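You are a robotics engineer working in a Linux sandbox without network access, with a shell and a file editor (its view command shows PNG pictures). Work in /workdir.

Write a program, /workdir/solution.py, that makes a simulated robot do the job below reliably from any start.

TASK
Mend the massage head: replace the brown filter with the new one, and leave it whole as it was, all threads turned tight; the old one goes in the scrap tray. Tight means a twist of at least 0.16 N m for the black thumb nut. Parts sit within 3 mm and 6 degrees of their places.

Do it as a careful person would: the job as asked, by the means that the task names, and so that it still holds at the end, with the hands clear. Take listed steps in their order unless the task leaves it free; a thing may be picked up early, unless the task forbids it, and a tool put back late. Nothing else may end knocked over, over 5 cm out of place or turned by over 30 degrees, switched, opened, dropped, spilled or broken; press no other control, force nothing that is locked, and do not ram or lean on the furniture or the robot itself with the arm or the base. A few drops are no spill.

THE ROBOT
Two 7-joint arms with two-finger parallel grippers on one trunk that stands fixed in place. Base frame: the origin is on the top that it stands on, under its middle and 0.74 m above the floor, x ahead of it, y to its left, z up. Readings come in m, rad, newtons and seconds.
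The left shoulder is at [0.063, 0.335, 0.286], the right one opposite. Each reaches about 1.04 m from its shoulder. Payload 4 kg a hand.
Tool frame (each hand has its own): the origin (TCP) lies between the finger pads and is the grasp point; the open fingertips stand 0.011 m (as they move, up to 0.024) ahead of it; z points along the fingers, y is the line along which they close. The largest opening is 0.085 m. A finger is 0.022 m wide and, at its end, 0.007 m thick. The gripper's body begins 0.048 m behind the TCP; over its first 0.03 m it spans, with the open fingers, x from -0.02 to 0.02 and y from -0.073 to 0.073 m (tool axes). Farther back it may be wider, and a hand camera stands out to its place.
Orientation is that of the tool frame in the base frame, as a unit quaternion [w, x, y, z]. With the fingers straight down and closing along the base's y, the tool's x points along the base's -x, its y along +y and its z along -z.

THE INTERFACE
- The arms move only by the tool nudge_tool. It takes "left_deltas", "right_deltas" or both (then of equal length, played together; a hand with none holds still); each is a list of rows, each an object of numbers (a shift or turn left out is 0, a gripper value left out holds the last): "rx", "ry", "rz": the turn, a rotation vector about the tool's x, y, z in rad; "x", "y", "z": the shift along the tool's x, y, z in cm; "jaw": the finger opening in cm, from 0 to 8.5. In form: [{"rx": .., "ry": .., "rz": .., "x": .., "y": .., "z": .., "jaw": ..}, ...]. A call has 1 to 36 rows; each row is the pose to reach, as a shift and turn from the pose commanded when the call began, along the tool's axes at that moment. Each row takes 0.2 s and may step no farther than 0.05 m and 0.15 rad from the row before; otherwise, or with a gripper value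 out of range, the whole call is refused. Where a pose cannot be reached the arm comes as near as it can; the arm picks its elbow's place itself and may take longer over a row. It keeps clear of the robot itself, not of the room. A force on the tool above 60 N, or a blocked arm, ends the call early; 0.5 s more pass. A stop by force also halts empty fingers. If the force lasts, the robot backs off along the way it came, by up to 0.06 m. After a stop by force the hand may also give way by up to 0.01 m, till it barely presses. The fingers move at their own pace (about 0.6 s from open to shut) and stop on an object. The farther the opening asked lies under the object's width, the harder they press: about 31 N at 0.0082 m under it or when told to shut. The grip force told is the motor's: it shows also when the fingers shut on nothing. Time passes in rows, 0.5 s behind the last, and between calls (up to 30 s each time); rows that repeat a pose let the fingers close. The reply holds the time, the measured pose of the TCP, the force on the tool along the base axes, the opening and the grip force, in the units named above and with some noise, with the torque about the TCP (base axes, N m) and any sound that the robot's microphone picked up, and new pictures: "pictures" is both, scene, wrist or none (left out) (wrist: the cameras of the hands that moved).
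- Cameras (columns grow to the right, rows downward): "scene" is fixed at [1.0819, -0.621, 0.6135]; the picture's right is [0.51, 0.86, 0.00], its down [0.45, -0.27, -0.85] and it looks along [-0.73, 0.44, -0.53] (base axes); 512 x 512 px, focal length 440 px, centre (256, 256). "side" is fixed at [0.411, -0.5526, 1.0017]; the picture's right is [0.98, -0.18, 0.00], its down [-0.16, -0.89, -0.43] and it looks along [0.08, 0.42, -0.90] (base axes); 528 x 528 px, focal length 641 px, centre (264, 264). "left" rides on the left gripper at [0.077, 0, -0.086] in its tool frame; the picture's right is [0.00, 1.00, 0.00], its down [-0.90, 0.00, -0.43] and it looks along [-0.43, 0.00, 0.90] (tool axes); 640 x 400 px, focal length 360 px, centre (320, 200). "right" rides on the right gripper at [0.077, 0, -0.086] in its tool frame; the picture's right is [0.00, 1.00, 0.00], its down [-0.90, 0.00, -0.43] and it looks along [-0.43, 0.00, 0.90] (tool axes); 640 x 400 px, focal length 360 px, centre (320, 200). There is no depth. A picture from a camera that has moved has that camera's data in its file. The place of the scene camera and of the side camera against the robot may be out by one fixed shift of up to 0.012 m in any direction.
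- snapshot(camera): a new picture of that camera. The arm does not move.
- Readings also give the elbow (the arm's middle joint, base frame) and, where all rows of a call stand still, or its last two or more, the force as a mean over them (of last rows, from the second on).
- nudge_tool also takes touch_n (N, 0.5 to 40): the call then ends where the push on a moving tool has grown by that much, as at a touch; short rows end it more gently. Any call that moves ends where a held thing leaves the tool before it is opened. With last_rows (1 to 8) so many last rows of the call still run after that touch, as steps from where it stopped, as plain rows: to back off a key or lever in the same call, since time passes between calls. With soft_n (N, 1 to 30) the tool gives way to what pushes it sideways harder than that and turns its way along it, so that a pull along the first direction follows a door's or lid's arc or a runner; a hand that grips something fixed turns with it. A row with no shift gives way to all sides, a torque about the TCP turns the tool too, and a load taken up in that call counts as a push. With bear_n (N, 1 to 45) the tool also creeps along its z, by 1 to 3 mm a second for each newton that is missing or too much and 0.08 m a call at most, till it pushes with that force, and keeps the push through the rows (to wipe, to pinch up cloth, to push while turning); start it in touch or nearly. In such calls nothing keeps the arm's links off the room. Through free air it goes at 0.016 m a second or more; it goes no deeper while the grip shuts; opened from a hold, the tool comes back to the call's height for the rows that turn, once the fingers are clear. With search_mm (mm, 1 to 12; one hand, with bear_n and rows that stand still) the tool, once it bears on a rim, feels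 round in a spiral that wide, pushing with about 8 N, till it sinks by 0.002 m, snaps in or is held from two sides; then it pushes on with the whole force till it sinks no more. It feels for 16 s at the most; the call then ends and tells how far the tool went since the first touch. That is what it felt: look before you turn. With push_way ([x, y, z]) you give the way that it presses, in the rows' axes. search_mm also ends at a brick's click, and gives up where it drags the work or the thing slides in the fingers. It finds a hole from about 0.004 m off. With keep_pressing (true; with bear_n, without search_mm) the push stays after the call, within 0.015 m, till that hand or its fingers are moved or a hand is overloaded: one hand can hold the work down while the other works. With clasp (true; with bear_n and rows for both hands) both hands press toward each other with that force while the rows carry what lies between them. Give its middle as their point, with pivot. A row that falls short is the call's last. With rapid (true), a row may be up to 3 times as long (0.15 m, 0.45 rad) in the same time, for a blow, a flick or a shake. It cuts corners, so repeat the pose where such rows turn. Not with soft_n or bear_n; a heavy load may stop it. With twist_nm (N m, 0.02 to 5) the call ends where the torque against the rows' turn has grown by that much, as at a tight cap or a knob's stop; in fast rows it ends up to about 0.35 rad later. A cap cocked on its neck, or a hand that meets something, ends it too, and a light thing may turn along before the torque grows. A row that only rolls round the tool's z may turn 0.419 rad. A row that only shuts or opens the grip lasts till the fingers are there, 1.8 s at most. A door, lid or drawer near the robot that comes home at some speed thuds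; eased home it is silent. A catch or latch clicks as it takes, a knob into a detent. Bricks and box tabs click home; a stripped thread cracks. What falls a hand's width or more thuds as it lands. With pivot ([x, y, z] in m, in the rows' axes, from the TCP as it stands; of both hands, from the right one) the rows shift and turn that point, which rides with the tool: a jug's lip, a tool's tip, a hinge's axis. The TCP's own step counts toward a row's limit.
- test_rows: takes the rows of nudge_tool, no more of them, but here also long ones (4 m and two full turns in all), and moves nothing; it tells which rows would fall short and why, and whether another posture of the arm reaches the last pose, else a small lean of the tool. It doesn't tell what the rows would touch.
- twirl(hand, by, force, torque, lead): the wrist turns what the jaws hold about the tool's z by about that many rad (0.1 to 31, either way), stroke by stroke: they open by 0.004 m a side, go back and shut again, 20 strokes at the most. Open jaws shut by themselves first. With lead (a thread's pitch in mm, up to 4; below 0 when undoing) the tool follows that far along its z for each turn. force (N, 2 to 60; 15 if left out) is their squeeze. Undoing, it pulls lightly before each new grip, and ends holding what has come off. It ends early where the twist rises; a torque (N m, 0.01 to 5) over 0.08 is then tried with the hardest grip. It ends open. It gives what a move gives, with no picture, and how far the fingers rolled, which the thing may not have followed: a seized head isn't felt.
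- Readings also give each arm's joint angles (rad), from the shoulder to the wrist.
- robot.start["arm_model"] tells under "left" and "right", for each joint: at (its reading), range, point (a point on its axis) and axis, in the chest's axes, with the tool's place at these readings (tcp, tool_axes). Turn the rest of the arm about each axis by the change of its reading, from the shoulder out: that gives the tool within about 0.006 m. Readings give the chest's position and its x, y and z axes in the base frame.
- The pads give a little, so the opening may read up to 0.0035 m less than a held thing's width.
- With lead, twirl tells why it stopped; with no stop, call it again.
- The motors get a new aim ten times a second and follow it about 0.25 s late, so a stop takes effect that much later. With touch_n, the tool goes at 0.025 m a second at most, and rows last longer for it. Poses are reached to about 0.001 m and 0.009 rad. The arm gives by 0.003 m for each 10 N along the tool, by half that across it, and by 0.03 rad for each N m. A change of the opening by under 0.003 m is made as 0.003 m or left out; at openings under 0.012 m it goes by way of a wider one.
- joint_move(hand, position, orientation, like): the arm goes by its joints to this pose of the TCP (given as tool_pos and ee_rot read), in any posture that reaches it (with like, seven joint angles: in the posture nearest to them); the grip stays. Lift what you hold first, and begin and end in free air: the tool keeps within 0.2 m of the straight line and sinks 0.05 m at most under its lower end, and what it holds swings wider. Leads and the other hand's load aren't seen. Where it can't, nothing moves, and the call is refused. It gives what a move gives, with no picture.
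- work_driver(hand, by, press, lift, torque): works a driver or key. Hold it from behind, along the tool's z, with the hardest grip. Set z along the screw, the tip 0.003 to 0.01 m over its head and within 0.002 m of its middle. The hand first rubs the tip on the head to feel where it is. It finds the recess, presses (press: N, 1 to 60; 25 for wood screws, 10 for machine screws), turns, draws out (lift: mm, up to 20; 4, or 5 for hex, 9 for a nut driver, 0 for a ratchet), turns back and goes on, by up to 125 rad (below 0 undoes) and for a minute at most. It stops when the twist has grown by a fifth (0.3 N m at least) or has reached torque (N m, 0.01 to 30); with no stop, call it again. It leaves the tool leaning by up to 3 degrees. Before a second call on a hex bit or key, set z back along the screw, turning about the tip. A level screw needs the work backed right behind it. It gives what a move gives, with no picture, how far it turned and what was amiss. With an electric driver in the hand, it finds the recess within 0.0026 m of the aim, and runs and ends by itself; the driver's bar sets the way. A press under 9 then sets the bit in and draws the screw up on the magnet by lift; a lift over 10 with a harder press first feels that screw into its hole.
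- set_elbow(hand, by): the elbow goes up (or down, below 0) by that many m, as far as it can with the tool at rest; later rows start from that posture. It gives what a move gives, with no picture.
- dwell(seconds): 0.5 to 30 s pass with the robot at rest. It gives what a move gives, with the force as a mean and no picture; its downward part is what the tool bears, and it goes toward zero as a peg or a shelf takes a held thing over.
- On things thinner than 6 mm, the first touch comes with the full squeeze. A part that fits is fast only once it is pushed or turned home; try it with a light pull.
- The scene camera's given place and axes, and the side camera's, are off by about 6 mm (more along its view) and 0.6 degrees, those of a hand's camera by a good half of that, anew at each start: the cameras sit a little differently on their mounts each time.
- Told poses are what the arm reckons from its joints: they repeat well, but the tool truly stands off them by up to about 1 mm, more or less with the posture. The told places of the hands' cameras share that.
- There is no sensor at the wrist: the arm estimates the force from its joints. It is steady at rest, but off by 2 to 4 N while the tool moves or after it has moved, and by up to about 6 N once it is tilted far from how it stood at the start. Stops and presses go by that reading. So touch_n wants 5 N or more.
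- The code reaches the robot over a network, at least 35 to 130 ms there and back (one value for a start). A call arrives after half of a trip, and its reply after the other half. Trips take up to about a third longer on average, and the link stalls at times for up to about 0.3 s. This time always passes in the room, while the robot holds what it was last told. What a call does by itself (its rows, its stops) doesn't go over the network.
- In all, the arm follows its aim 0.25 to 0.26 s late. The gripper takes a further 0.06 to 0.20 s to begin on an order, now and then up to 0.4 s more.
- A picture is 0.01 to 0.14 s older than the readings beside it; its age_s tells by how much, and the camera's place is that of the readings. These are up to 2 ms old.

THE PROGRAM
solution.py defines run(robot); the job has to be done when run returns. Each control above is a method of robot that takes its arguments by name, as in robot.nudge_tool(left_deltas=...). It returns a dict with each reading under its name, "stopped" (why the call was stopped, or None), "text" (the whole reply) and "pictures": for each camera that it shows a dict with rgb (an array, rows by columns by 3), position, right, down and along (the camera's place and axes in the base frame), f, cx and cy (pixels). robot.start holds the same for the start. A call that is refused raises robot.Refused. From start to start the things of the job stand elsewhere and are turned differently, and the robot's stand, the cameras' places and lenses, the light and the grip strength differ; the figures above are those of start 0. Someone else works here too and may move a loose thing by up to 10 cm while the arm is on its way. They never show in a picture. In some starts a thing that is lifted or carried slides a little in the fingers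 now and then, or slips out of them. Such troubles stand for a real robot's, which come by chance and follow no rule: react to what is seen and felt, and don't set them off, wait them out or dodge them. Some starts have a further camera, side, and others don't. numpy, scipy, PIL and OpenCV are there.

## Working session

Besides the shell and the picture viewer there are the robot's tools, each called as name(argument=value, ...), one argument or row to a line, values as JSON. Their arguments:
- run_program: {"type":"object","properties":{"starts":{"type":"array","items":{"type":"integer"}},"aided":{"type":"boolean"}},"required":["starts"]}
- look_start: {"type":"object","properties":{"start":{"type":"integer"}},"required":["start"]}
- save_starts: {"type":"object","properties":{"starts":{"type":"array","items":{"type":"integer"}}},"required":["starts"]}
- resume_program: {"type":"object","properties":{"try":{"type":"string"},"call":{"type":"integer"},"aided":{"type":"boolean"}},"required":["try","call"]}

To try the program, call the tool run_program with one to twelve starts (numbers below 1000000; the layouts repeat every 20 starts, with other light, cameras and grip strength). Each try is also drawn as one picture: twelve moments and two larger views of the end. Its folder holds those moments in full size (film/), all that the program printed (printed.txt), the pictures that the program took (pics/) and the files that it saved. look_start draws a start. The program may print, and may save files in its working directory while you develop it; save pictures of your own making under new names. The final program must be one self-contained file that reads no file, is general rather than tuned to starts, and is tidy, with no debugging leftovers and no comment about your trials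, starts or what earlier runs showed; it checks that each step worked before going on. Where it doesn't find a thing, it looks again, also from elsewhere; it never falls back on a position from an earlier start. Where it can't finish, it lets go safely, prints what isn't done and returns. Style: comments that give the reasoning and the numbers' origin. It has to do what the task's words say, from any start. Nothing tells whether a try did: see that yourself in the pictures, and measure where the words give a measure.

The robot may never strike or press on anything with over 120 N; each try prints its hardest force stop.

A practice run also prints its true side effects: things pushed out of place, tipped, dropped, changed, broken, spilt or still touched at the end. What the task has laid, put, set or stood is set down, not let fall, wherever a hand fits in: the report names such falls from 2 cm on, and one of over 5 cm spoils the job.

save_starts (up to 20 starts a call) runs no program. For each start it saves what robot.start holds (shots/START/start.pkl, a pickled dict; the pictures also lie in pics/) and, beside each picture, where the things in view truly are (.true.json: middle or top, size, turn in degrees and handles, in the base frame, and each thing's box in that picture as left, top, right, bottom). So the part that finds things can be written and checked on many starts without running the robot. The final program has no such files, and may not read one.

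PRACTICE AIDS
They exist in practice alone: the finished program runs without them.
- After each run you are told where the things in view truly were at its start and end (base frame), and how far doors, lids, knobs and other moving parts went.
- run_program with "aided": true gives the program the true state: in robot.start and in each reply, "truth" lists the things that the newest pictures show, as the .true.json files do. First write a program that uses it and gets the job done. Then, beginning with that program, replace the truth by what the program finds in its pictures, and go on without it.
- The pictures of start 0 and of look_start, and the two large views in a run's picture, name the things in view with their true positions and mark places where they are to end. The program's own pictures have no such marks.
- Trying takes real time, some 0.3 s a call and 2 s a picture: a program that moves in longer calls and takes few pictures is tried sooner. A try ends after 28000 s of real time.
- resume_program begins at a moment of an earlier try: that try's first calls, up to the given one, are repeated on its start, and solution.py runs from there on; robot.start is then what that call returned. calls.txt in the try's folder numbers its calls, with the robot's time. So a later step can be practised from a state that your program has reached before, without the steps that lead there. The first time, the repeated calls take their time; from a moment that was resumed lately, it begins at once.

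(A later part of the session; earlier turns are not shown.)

View /workdir/tmp/all_scene.png

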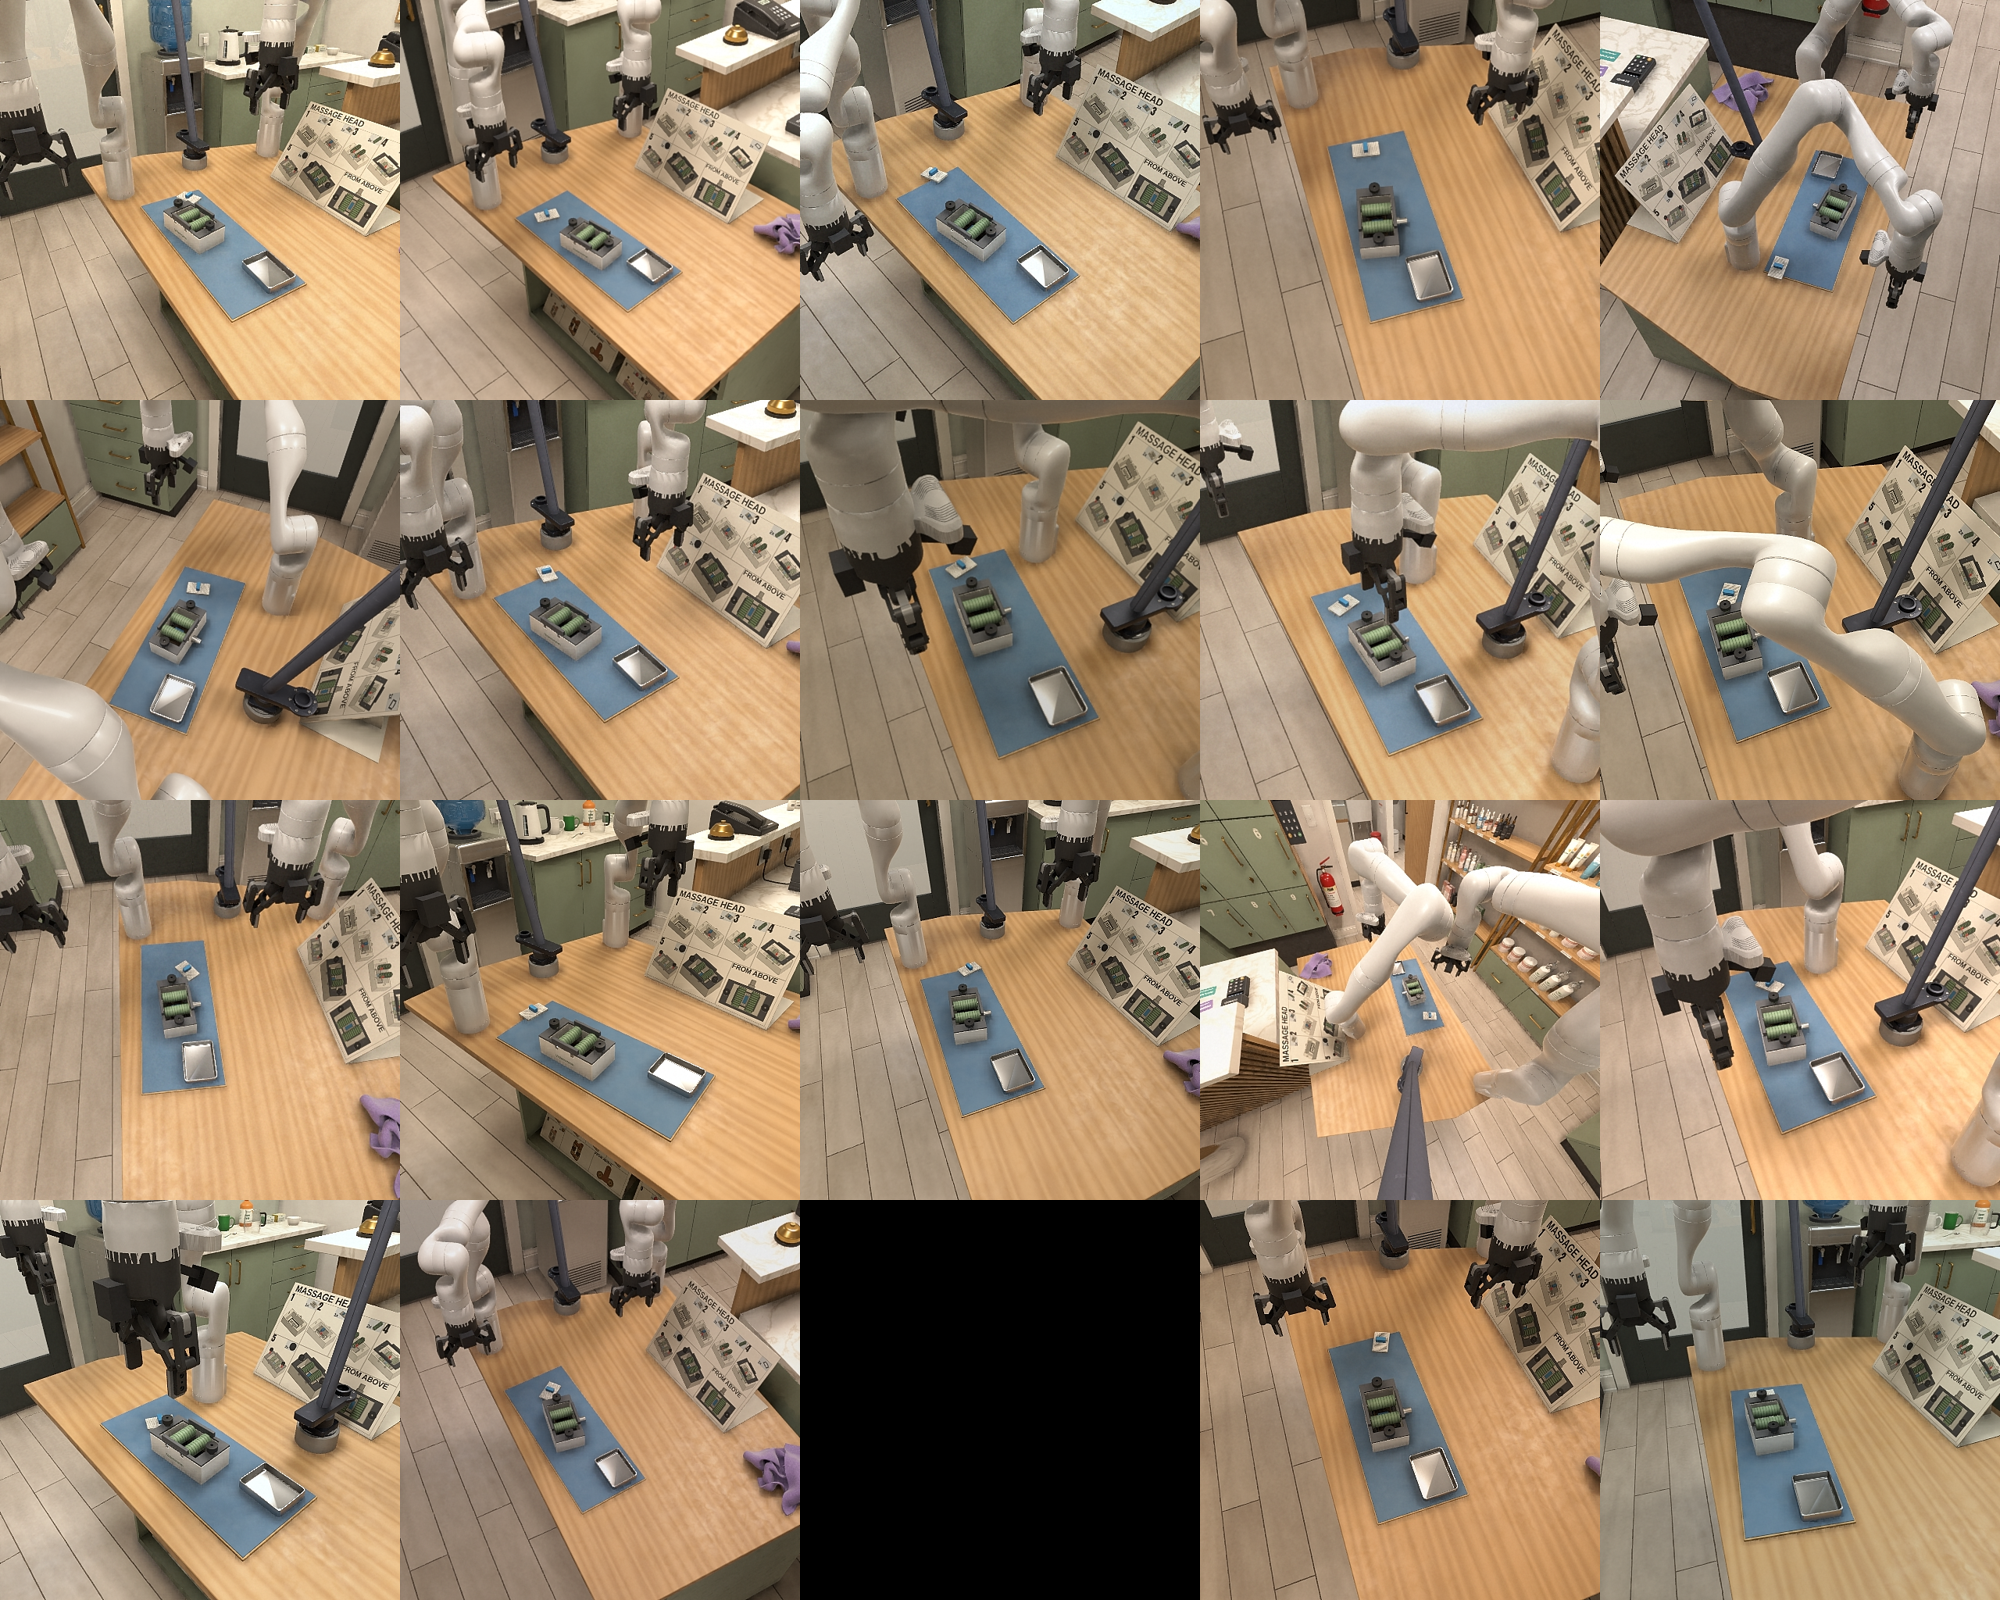

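```bash
cd /workdir; cat > lib0.py <<'E'
import numpy as np, pickle
from scipy.spatial.transform import Rotation as Rot
from PIL import Image
def down(yaw):
    return Rot.from_euler('z',yaw).as_matrix()@np.diag([-1.,1,-1])
CAMP=np.array([0.077,0,-0.086]); CAMA=np.array([-0.4308,0,0.9025])
class Arm:
    def __init__(s,robot,hand):
        s.r=robot; s.h=hand; s.last=robot.start
    @property
    def p(s): return np.array(s.last[s.h+'_tool_pos'])
    @property
    def R(s):
        q=s.last[s.h+'_ee_rot']; return Rot.from_quat([q[1],q[2],q[3],q[0]]).as_matrix()
    def show(s,tag=''):
        L=s.last;h=s.h
        print(tag,'t',L['clock'],'p',L[h+'_tool_pos'],'q',L[h+'_ee_rot'],'F',L[h+'_force'],'M',L[h+'_moment'],'w',L[h+'_grip_width'],L[h+'_grasp_force'],'J',L[h+'_joint angles'],'stop',L['stopped'])
    def go(s,p=None,R=None,jaw=None,step=0.04,hold=0,**kw):
        p=s.p if p is None else np.array(p); R=s.R if R is None else R
        for _ in range(4):
            d=s.R.T@(p-s.p); w=Rot.from_matrix(s.R.T@R).as_rotvec()
            n=int(max(1,np.ceil(np.linalg.norm(d)/step),np.ceil(np.linalg.norm(w)/0.14)))
            m=min(n,36-hold)
            rows=[]
            for i in list(range(1,m+1))+[m]*hold:
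                f=i/n
                row=dict(x=d[0]*f*100,y=d[1]*f*100,z=d[2]*f*100,rx=w[0]*f,ry=w[1]*f,rz=w[2]*f)
                if jaw is not None: row['jaw']=jaw*100
                rows.append({k:float(v) for k,v in row.items()})
            s.last=s.r.nudge_tool(**{s.h+'_deltas':rows},**kw)
            if m==n or s.last['stopped']: break
        return s.last
    def jaw(s,w,n=1):
        s.last=s.r.nudge_tool(**{s.h+'_deltas':[dict(jaw=w*100)]*n}); return s.last
    def snap(s,name,cam=None):
        cam=cam or s.h
        r=s.r.snapshot(camera=cam)
        pic=dict(r['pictures'][cam]); pic['p']=s.p; pic['R']=s.R; pic['truth']=r.get('truth')
        pickle.dump(pic,open(name+'.pkl','wb'))
        return pic
    def view(s,target,dist,yaw,pitch):
        # pitch: angle of the camera axis from straight down
        R=down(yaw)@Rot.from_euler('y',-(pitch-0.4454)).as_matrix()
        p=np.array(target)-dist*(R@CAMA)-R@CAMP
        return p,R
E
cat lib0.py > solution.py; cat >> solution.py <<'E'
def run(robot):
    L=Arm(robot,'left'); A=Arm(robot,'right')
    print(robot.start['truth'])
    for i,(x,z) in enumerate([(0.445,0.14),(0.34,0.18),(0.54,0.18),(0.54,0.08),(0.34,0.08)]):
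        p,R=L.view([x,0.284+(z-0.133)*0.7,z-0.03],0.40 if i==0 else 0.24,np.pi/2,0.9)
        L.go(p,R); L.show('leaf'); L.snap(f'leaf{i}')
    L.go([0.45,0.1,0.4],down(0))
    print(L.last['text'])
    c=np.array([0.395,-0.236,0.07]); y0=np.radians(8)
    A.go([0.4,-0.3,0.3])
    for i,(yaw,pitch,d) in enumerate([(0,0,0.2),(0,0.445,0.17),(0,0.9,0.2),(1.57,0.9,0.2),(1.57,0.445,0.17),(1.57,0,0.17),(0.78,0.8,0.18),(-0.78,0.8,0.18),(-1.57,0.9,0.2)]):
        p,R=A.view(c,d,y0+yaw,pitch)
        if p[2]<0.125: p[2]=0.125
        A.go(p,R); A.show('head'); A.snap(f'head{i}')
    print(A.last['text'])
E
```

```text
(no output)
```

run_program(
  starts=[0],
  aided=true,
)

```text
start 0: the program ran to its end; ended at 39 s after 30 calls; force stops 0; side effects: none; picture: runs/002_start0/film.png
truly, at the start (base frame, m): massage head middle [0.393, -0.223, 0.043], turned 8.0 degrees; new filter middle [0.224, -0.153, 0.019], turned 23.0 degrees; green roller middle [0.371, -0.239, 0.055], turned 8.0 degrees; green roller middle [0.419, -0.233, 0.055], turned 8.0 degrees; grey sealing frame middle [0.395, -0.236, 0.069], turned 8.0 degrees; black thumb nut middle [0.326, -0.246, 0.075], turned 8.0 degrees; black thumb nut middle [0.464, -0.226, 0.075], turned 8.0 degrees; brown filter middle [0.395, -0.236, 0.027], turned 8.0 degrees; scrap tray top [0.631, -0.162, 0.012], turned -1.0 degrees; service board middle [0.44, -0.204, 0.004], turned -1.0 degrees; scrap tray middle [0.631, -0.162, 0.019], turned -1.0 degrees; service leaflet middle [0.445, 0.284, 0.133], turned -1.0 degrees
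truly, at the end (base frame, m): massage head middle [0.393, -0.223, 0.043], turned 8.0 degrees; new filter middle [0.224, -0.153, 0.019], turned 23.0 degrees; green roller middle [0.371, -0.239, 0.055], turned 8.0 degrees; green roller middle [0.419, -0.233, 0.055], turned 8.0 degrees; grey sealing frame middle [0.395, -0.236, 0.069], turned 8.0 degrees; black thumb nut middle [0.326, -0.246, 0.075], turned 8.0 degrees; black thumb nut middle [0.464, -0.226, 0.075], turned 8.0 degrees; brown filter middle [0.395, -0.236, 0.027], turned 8.0 degrees; scrap tray top [0.631, -0.162, 0.012], turned -1.0 degrees; service board middle [0.44, -0.204, 0.004], turned -1.0 degrees; scrap tray middle [0.631, -0.162, 0.019], turned -1.0 degrees; service leaflet middle [0.445, 0.284, 0.133], turned -1.0 degrees
.826, 1.553, -0.438, 1.51, -2.782] stop None
head t 22.6 p [0.3994, -0.2357, 0.1362] q [-0.002, -0.071, 0.997, 0.0] F [-1.3, -0.5, -0.5] M [0.08, -0.27, 0.08] w 0.0851 0.0 J [0.946, 0.457, 0.916, 2.087, -0.494, 0.829, -2.731] stop None
head t 24.2 p [0.3558, -0.2413, 0.1487] q [0.183, -0.07, 0.981, 0.013] F [-1.3, -2.3, -1.3] M [0.45, -0.29, 0.17] w 0.0851 0.1 J [1.354, 0.11, 1.098, 2.534, -0.253, 0.199, -3.037] stop None
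head t 28.1 p [0.4027, -0.2851, 0.1512] q [-0.147, 0.733, -0.641, -0.172] F [-1.7, -1.2, 0.0] M [0.1, -0.2, 0.08] w 0.0851 0.0 J [-0.11, 0.421, 0.183, 2.032, -0.595, 0.991, -0.745] stop None
head t 29.5 p [0.3942, -0.2321, 0.1371] q [0.001, 0.754, -0.657, 0.001] F [-0.3, -2.1, -0.8] M [0.29, -0.14, -0.03] w 0.0851 0.0 J [0.653, 0.356, 0.473, 2.093, -0.23, 0.742, -1.47] stop None
head t 30.9 p [0.3896, -0.2044, 0.1298] q [0.145, 0.735, -0.64, 0.168] F [-0.4, -0.6, -0.5] M [0.14, -0.21, -0.03] w 0.0851 0.1 J [1.145, 0.571, 0.648, 1.965, 0.099, 0.89, -2.049] stop None
head t 33.1 p [0.3792, -0.2573, 0.1413] q [0.159, -0.437, 0.882, 0.081] F [-0.4, 0.5, -1.4] M [-0.03, -0.07, -0.01] w 0.0851 0.1 J [0.272, 0.211, 0.391, 2.384, -0.846, 0.527, -1.382] stop None
head t 36.6 p [0.3732, -0.2195, 0.1411] q [0.171, 0.307, 0.934, -0.056] F [-2.3, -0.4, -0.2] M [0.12, -0.33, 0.19] w 0.0851 0.2 J [1.641, 1.087, 1.862, 2.314, -1.054, 1.084, -3.06] stop None
head t 38.5 p [0.3781, -0.2097, 0.1443] q [0.17, 0.427, 0.883, -0.089] F [-1.4, -1.4, 0.5] M [0.17, -0.32, 0.14] w 0.0851 0.0 J [1.278, 1.778, 2.503, 2.182, -1.155, 2.051, -3.054] stop None
clock: 38.5
left_tool_pos: [0.4505, 0.1003, 0.3997]
left_ee_rot: [0.0, -0.002, 1.0, 0.0]
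left_force: [-0.5, 0.4, -1.7]
left_moment: [-0.05, -0.27, 0.09]
left_grip_width: 0.0851
left_grasp_force: 0.0
left_joint angles: [0.236, 0.379, -0.483, 1.134, 0.173, 1.667, 2.466]
left_elbow: [0.21, 0.2998, 0.678]
right_tool_pos: [0.3781, -0.2097, 0.1443]
right_ee_rot: [0.17, 0.427, 0.883, -0.089]
right_force: [-1.4, -1.4, 0.5]
right_moment: [0.17, -0.32, 0.14]
right_grip_width: 0.0851
right_grasp_force: 0.0
right_joint angles: [1.278, 1.778, 2.503, 2.182, -1.155, 2.051, -3.054]
right_elbow: [0.1951, 0.0579, 0.1951]
right hand out of reach, approached as far as the arm can: row 3 (row 3: joint 6, 7 at its end (1 is at the shoulder); short by 0.007 m and 0.122 rad)
right joints allow a turn about the tool's z of: [0.0, -6.283]
chest position: [-0.0001, 0.0, 0.2858]
chest axes: [[1.0, 0.0, 0.0], [0.0, 1.0, 0.0], [0.0, 0.0, 1.0]]
```

```bash
cd /workdir; ls runs/002_start0 runs/002_start0/pics; cat runs/002_start0/printed.txt | cut -c1-260 | head -20; cat > mont.py <<'E'
import sys,pickle,numpy as np
from PIL import Image
def load(f):
    if f.endswith('.pkl'): return Image.fromarray(pickle.load(open(f,'rb'))['rgb'])
    return Image.open(f).convert('RGB')
out,cols,sc=sys.argv[1],int(sys.argv[2]),float(sys.argv[3]); fs=sys.argv[4:]
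ims=[load(f) for f in fs]; ims=[i.resize((int(i.width*sc),int(i.height*sc)),Image.LANCZOS) for i in ims]
w=max(i.width for i in ims);h=max(i.height for i in ims)
W=Image.new('RGB',(w*cols,h*((len(ims)+cols-1)//cols)))
for k,i in enumerate(ims): W.paste(i,(k%cols*w,k//cols*h))
W.save(out)
E
python3 mont.py tmp/a.png 2 1.4 runs/002_start0/leaf[1-4].pkl;python3 mont.py tmp/b.png 3 1 runs/002_start0/head*.pkl
```

```text
runs/002_start0:
calls.txt
film
film.png
head0.pkl
head1.pkl
head2.pkl
head3.pkl
head4.pkl
head5.pkl
head6.pkl
head7.pkl
head8.pkl
leaf0.pkl
leaf1.pkl
leaf2.pkl
leaf3.pkl
leaf4.pkl
pics
printed.txt
solution.py

runs/002_start0/pics:
000_left.json
000_left.png
000_right.json
000_right.png
000_scene.json
000_scene.png
000_side.json
000_side.png
002_left.json
002_left.png
005_left.json
005_left.png
007_left.json
007_left.png
009_left.json
009_left.png
012_left.json
012_left.png
017_right.json
017_right.png
019_right.json
019_right.png
022_right.json
022_right.png
024_right.json
024_right.png
027_right.json
027_right.png
029_right.json
029_right.png
031_right.json
031_right.png
034_right.json
034_right.png
036_right.json
036_right.png
[{'name': 'massage head', 'centre': [0.393, -0.223, 0.043], 'size': [0.164, 0.116, 0.07], 'yaw': 8.0, 'tilt': 0, 'foot_top_z': [0.008, 0.078]}, {'name': 'new filter', 'centre': [0.224, -0.153, 0.019], 'size': [0.072, 0.044, 0.022], 'yaw': 23.0, 'tilt': 0, 'foo
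leaf t 3.0 p [0.4447, 0.0827, 0.3149] q [-0.158, 0.69, -0.688, -0.157] F [0.2, 0.0, -1.1] M [-0.05, -0.07, 0.03] w 0.0851 0.0 J [0.702, 0.588, -0.15, 1.127, 0.386, 1.768, 0.738] stop None
leaf t 5.3 p [0.3412, 0.2362, 0.257] q [-0.159, 0.689, -0.689, -0.158] F [0.3, 0.2, -0.5] M [0.08, -0.1, 0.12] w 0.0851 0.1 J [0.553, 0.23, -0.157, 1.881, 0.384, 1.36, 0.716] stop None
leaf t 7.7 p [0.5395, 0.2357, 0.2555] q [0.16, -0.688, 0.689, 0.162] F [-0.3, 1.1, -1.0] M [-0.29, -0.03, 0.01] w 0.0851 0.0 J [0.4, 0.597, -0.084, 1.304, 0.452, 1.478, 1.004] stop None
leaf t 9.9 p [0.54, 0.1669, 0.1555] q [0.162, -0.688, 0.689, 0.159] F [0.2, 0.3, -0.5] M [-0.16, -0.09, 0.09] w 0.0851 0.1 J [0.508, 0.771, -0.089, 1.318, 0.454, 1.344, 0.822] stop None
leaf t 12.5 p [0.3402, 0.1652, 0.1563] q [0.158, -0.688, 0.69, 0.16] F [1.3, 0.5, -0.6] M [-0.08, -0.03, 0.25] w 0.0851 0.0 J [0.714, 0.482, -0.14, 1.89, 0.389, 1.159, 0.497] stop None
clock: 15.6
left_tool_pos: [0.4505, 0.1, 0.4002]
left_ee_rot: [0.001, -0.002, 1.0, 0.0]
left_force: [-1.1, 0.5, -2.1]
left_moment: [-0.13, -0.35, 0.1]
left_grip_width: 0.0851
left_grasp_force: 0.0
left_joint angles: [0.236, 0.379, -0.483, 1.133, 0.175, 1.669, 2.464]
left_elbow: [0.21, 0.3, 0.678]
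right_tool_pos: [0.4575, -0.5973, 0.3018]
right_ee_rot: [0.0, 0.0, 1.0, 0.0]
right_force: [-0.6, -0.2, 0.4]
right_moment: [0.04, -0.09, 0.0]
right_grip_width: 0.0851
```

View /workdir/tmp/a.png

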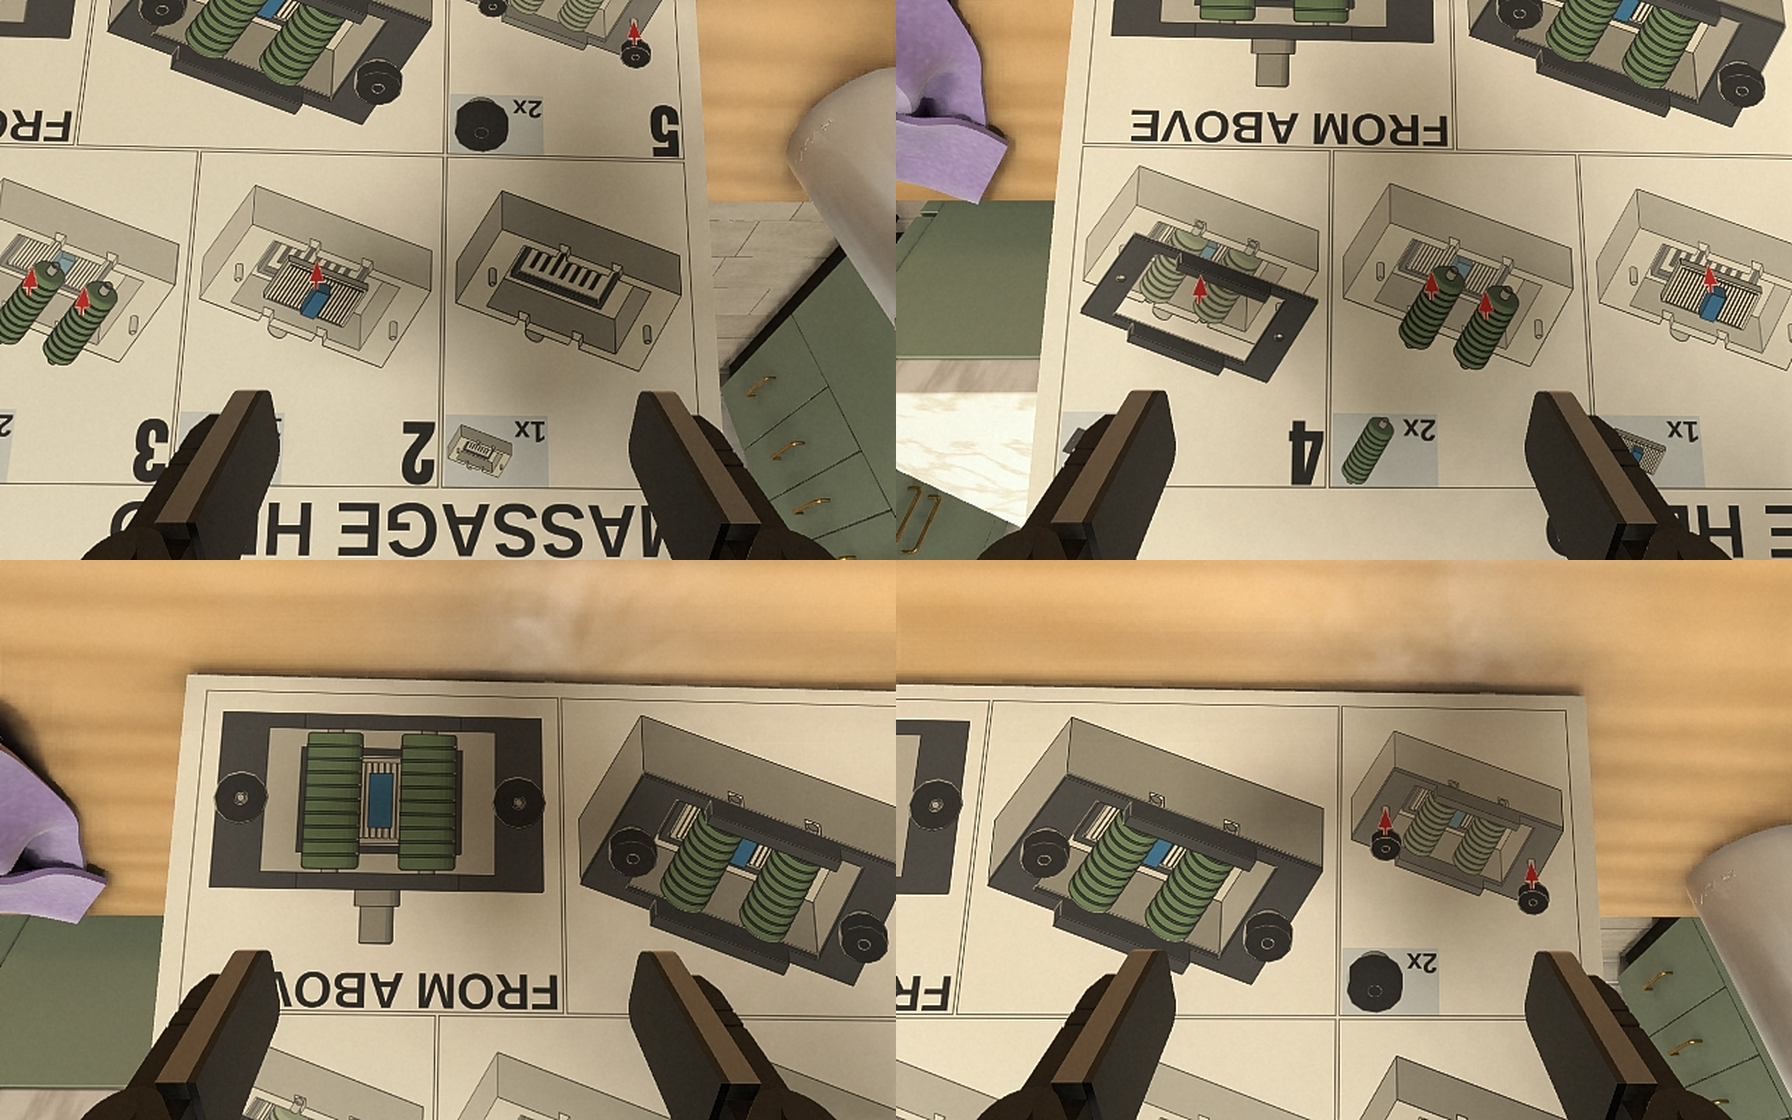

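View /workdir/tmp/b.png

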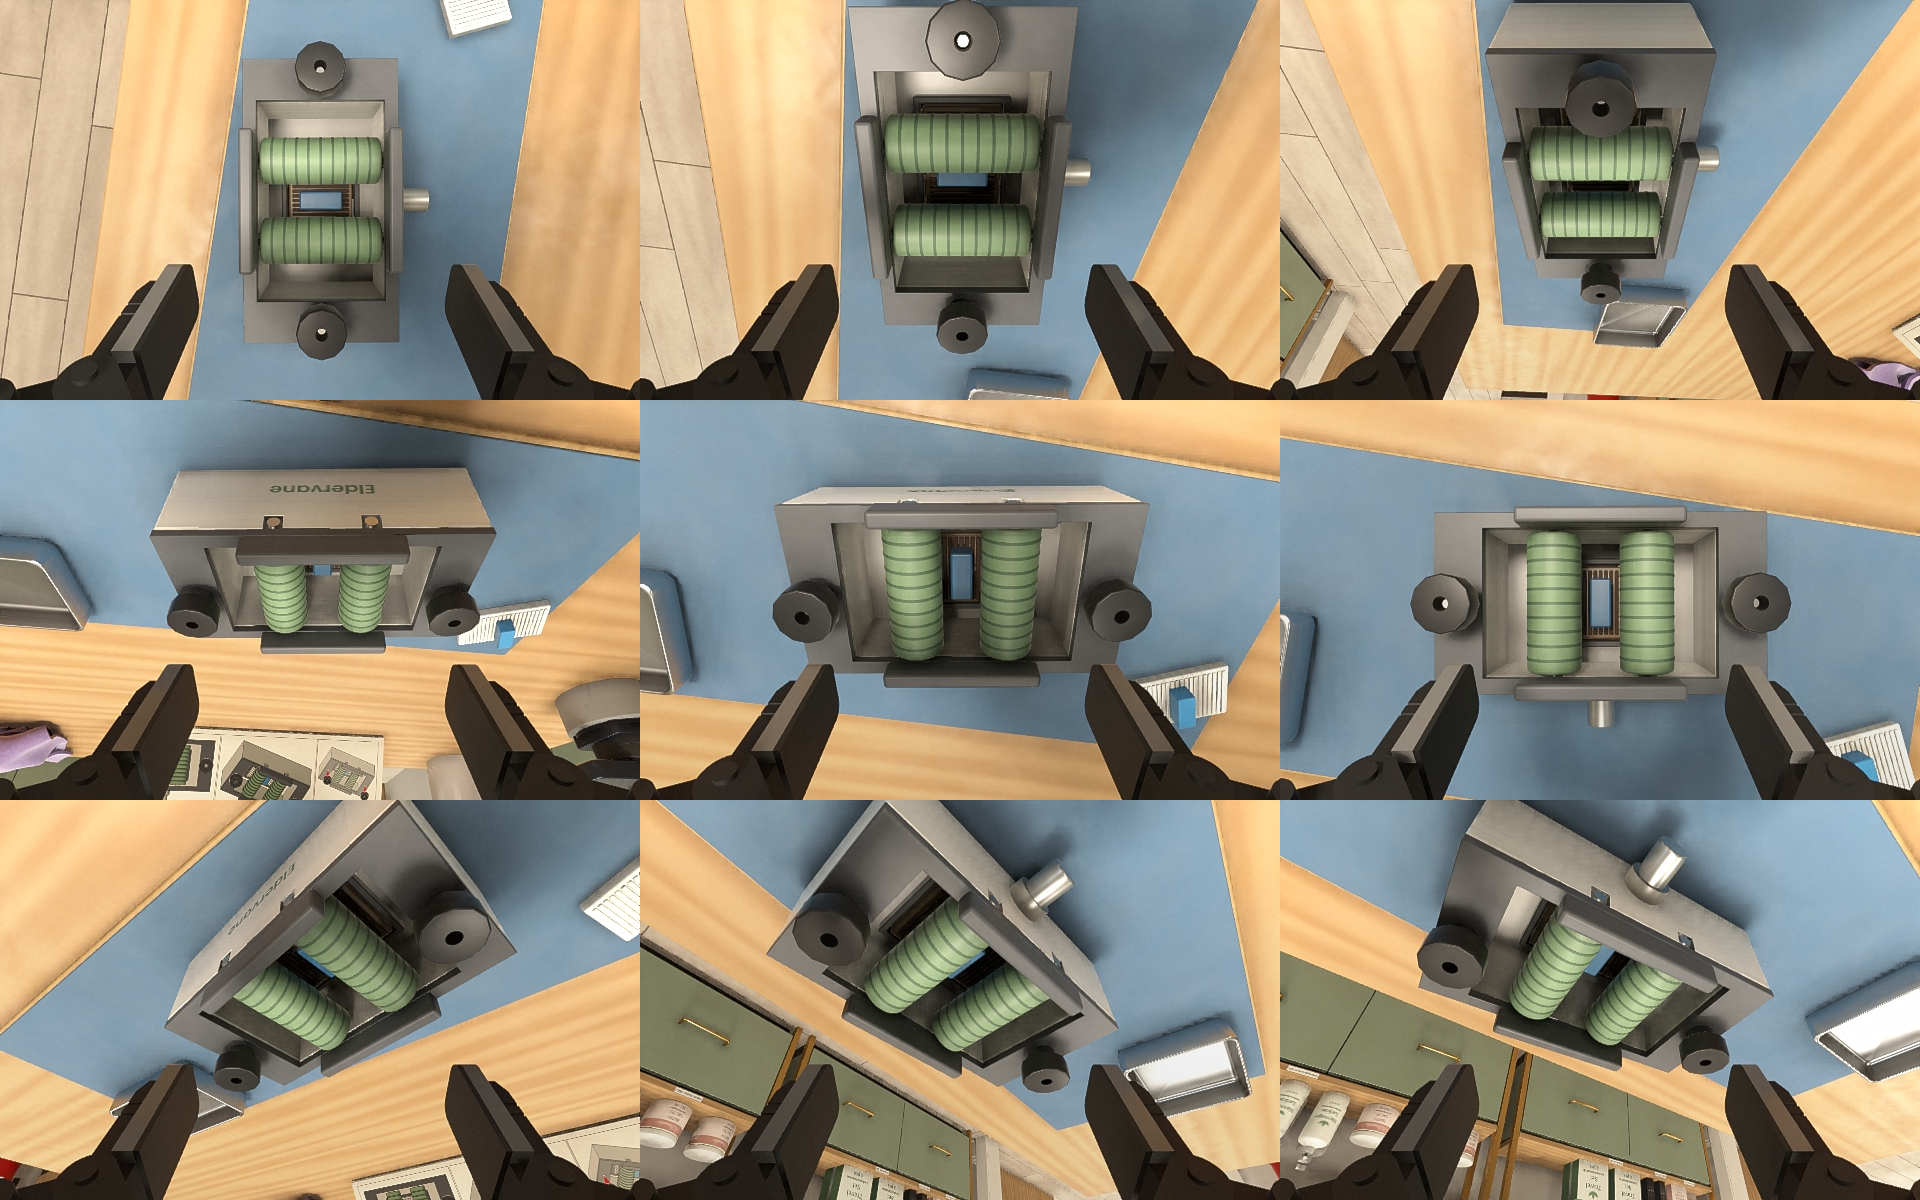

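```bash
cd /workdir; cat > rect.py <<'E'
import sys,pickle,numpy as np,cv2
from PIL import Image
def proj(pic,P):
    d=np.asarray(P)-np.asarray(pic['position']); z=d@np.asarray(pic['along'])
    return np.stack([pic['cx']+pic['f']*(d@np.asarray(pic['right']))/z, pic['cy']+pic['f']*(d@np.asarray(pic['down']))/z],-1)
def rect(pic,o,ex,ey,w,h,res=0.0002,grid=0.01):
    xs=np.arange(-w,w,res); ys=np.arange(h,-h,-res)
    X,Y=np.meshgrid(xs,ys)
    P=np.asarray(o)+X[...,None]*np.asarray(ex)+Y[...,None]*np.asarray(ey)
    uv=(proj(pic,P)-0.5).astype(np.float32)
    im=cv2.remap(pic['rgb'],uv[...,0],uv[...,1],cv2.INTER_CUBIC)
    im=(255*(im/255.)**0.7).astype(np.uint8)
    if grid:
        for gx in np.arange(-20,21)*grid:
            for gy in np.arange(-20,21)*grid:
                cv2.drawMarker(im,(int(round((gx+w)/res)),int(round((h-gy)/res))),(255,0,0) if gx and gy else (255,255,0),cv2.MARKER_CROSS,5)
    return im
def top(pic,c,yaw,z,w,h,**k):
    a=np.radians(yaw)
    return rect(pic,[c[0],c[1],z],[np.cos(a),np.sin(a),0],[-np.sin(a),np.cos(a),0],w,h,**k)
def L(f): return pickle.load(open(f,'rb'))
E
python3 -c "
from rect import *
c=[0.395,-0.236]
p=L('runs/002_start0/head5.pkl')
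ims=[top(p,c,8,z,0.095,0.055) for z in (0.065,0.078,0.085,0.055)]
Image.fromarray(np.vstack([np.hstack(ims[:2]),np.hstack(ims[2:])])).save('tmp/a.png')
p=L('runs/002_start0/head3.pkl')
a=Image.fromarray((255*(p['rgb']/255.)**0.6).astype(np.uint8)).crop((130,50,570,270)).resize((1760,880),Image.BICUBIC).rotate(180)
a.save('tmp/b.png')
"
```

```text
(no output)
```

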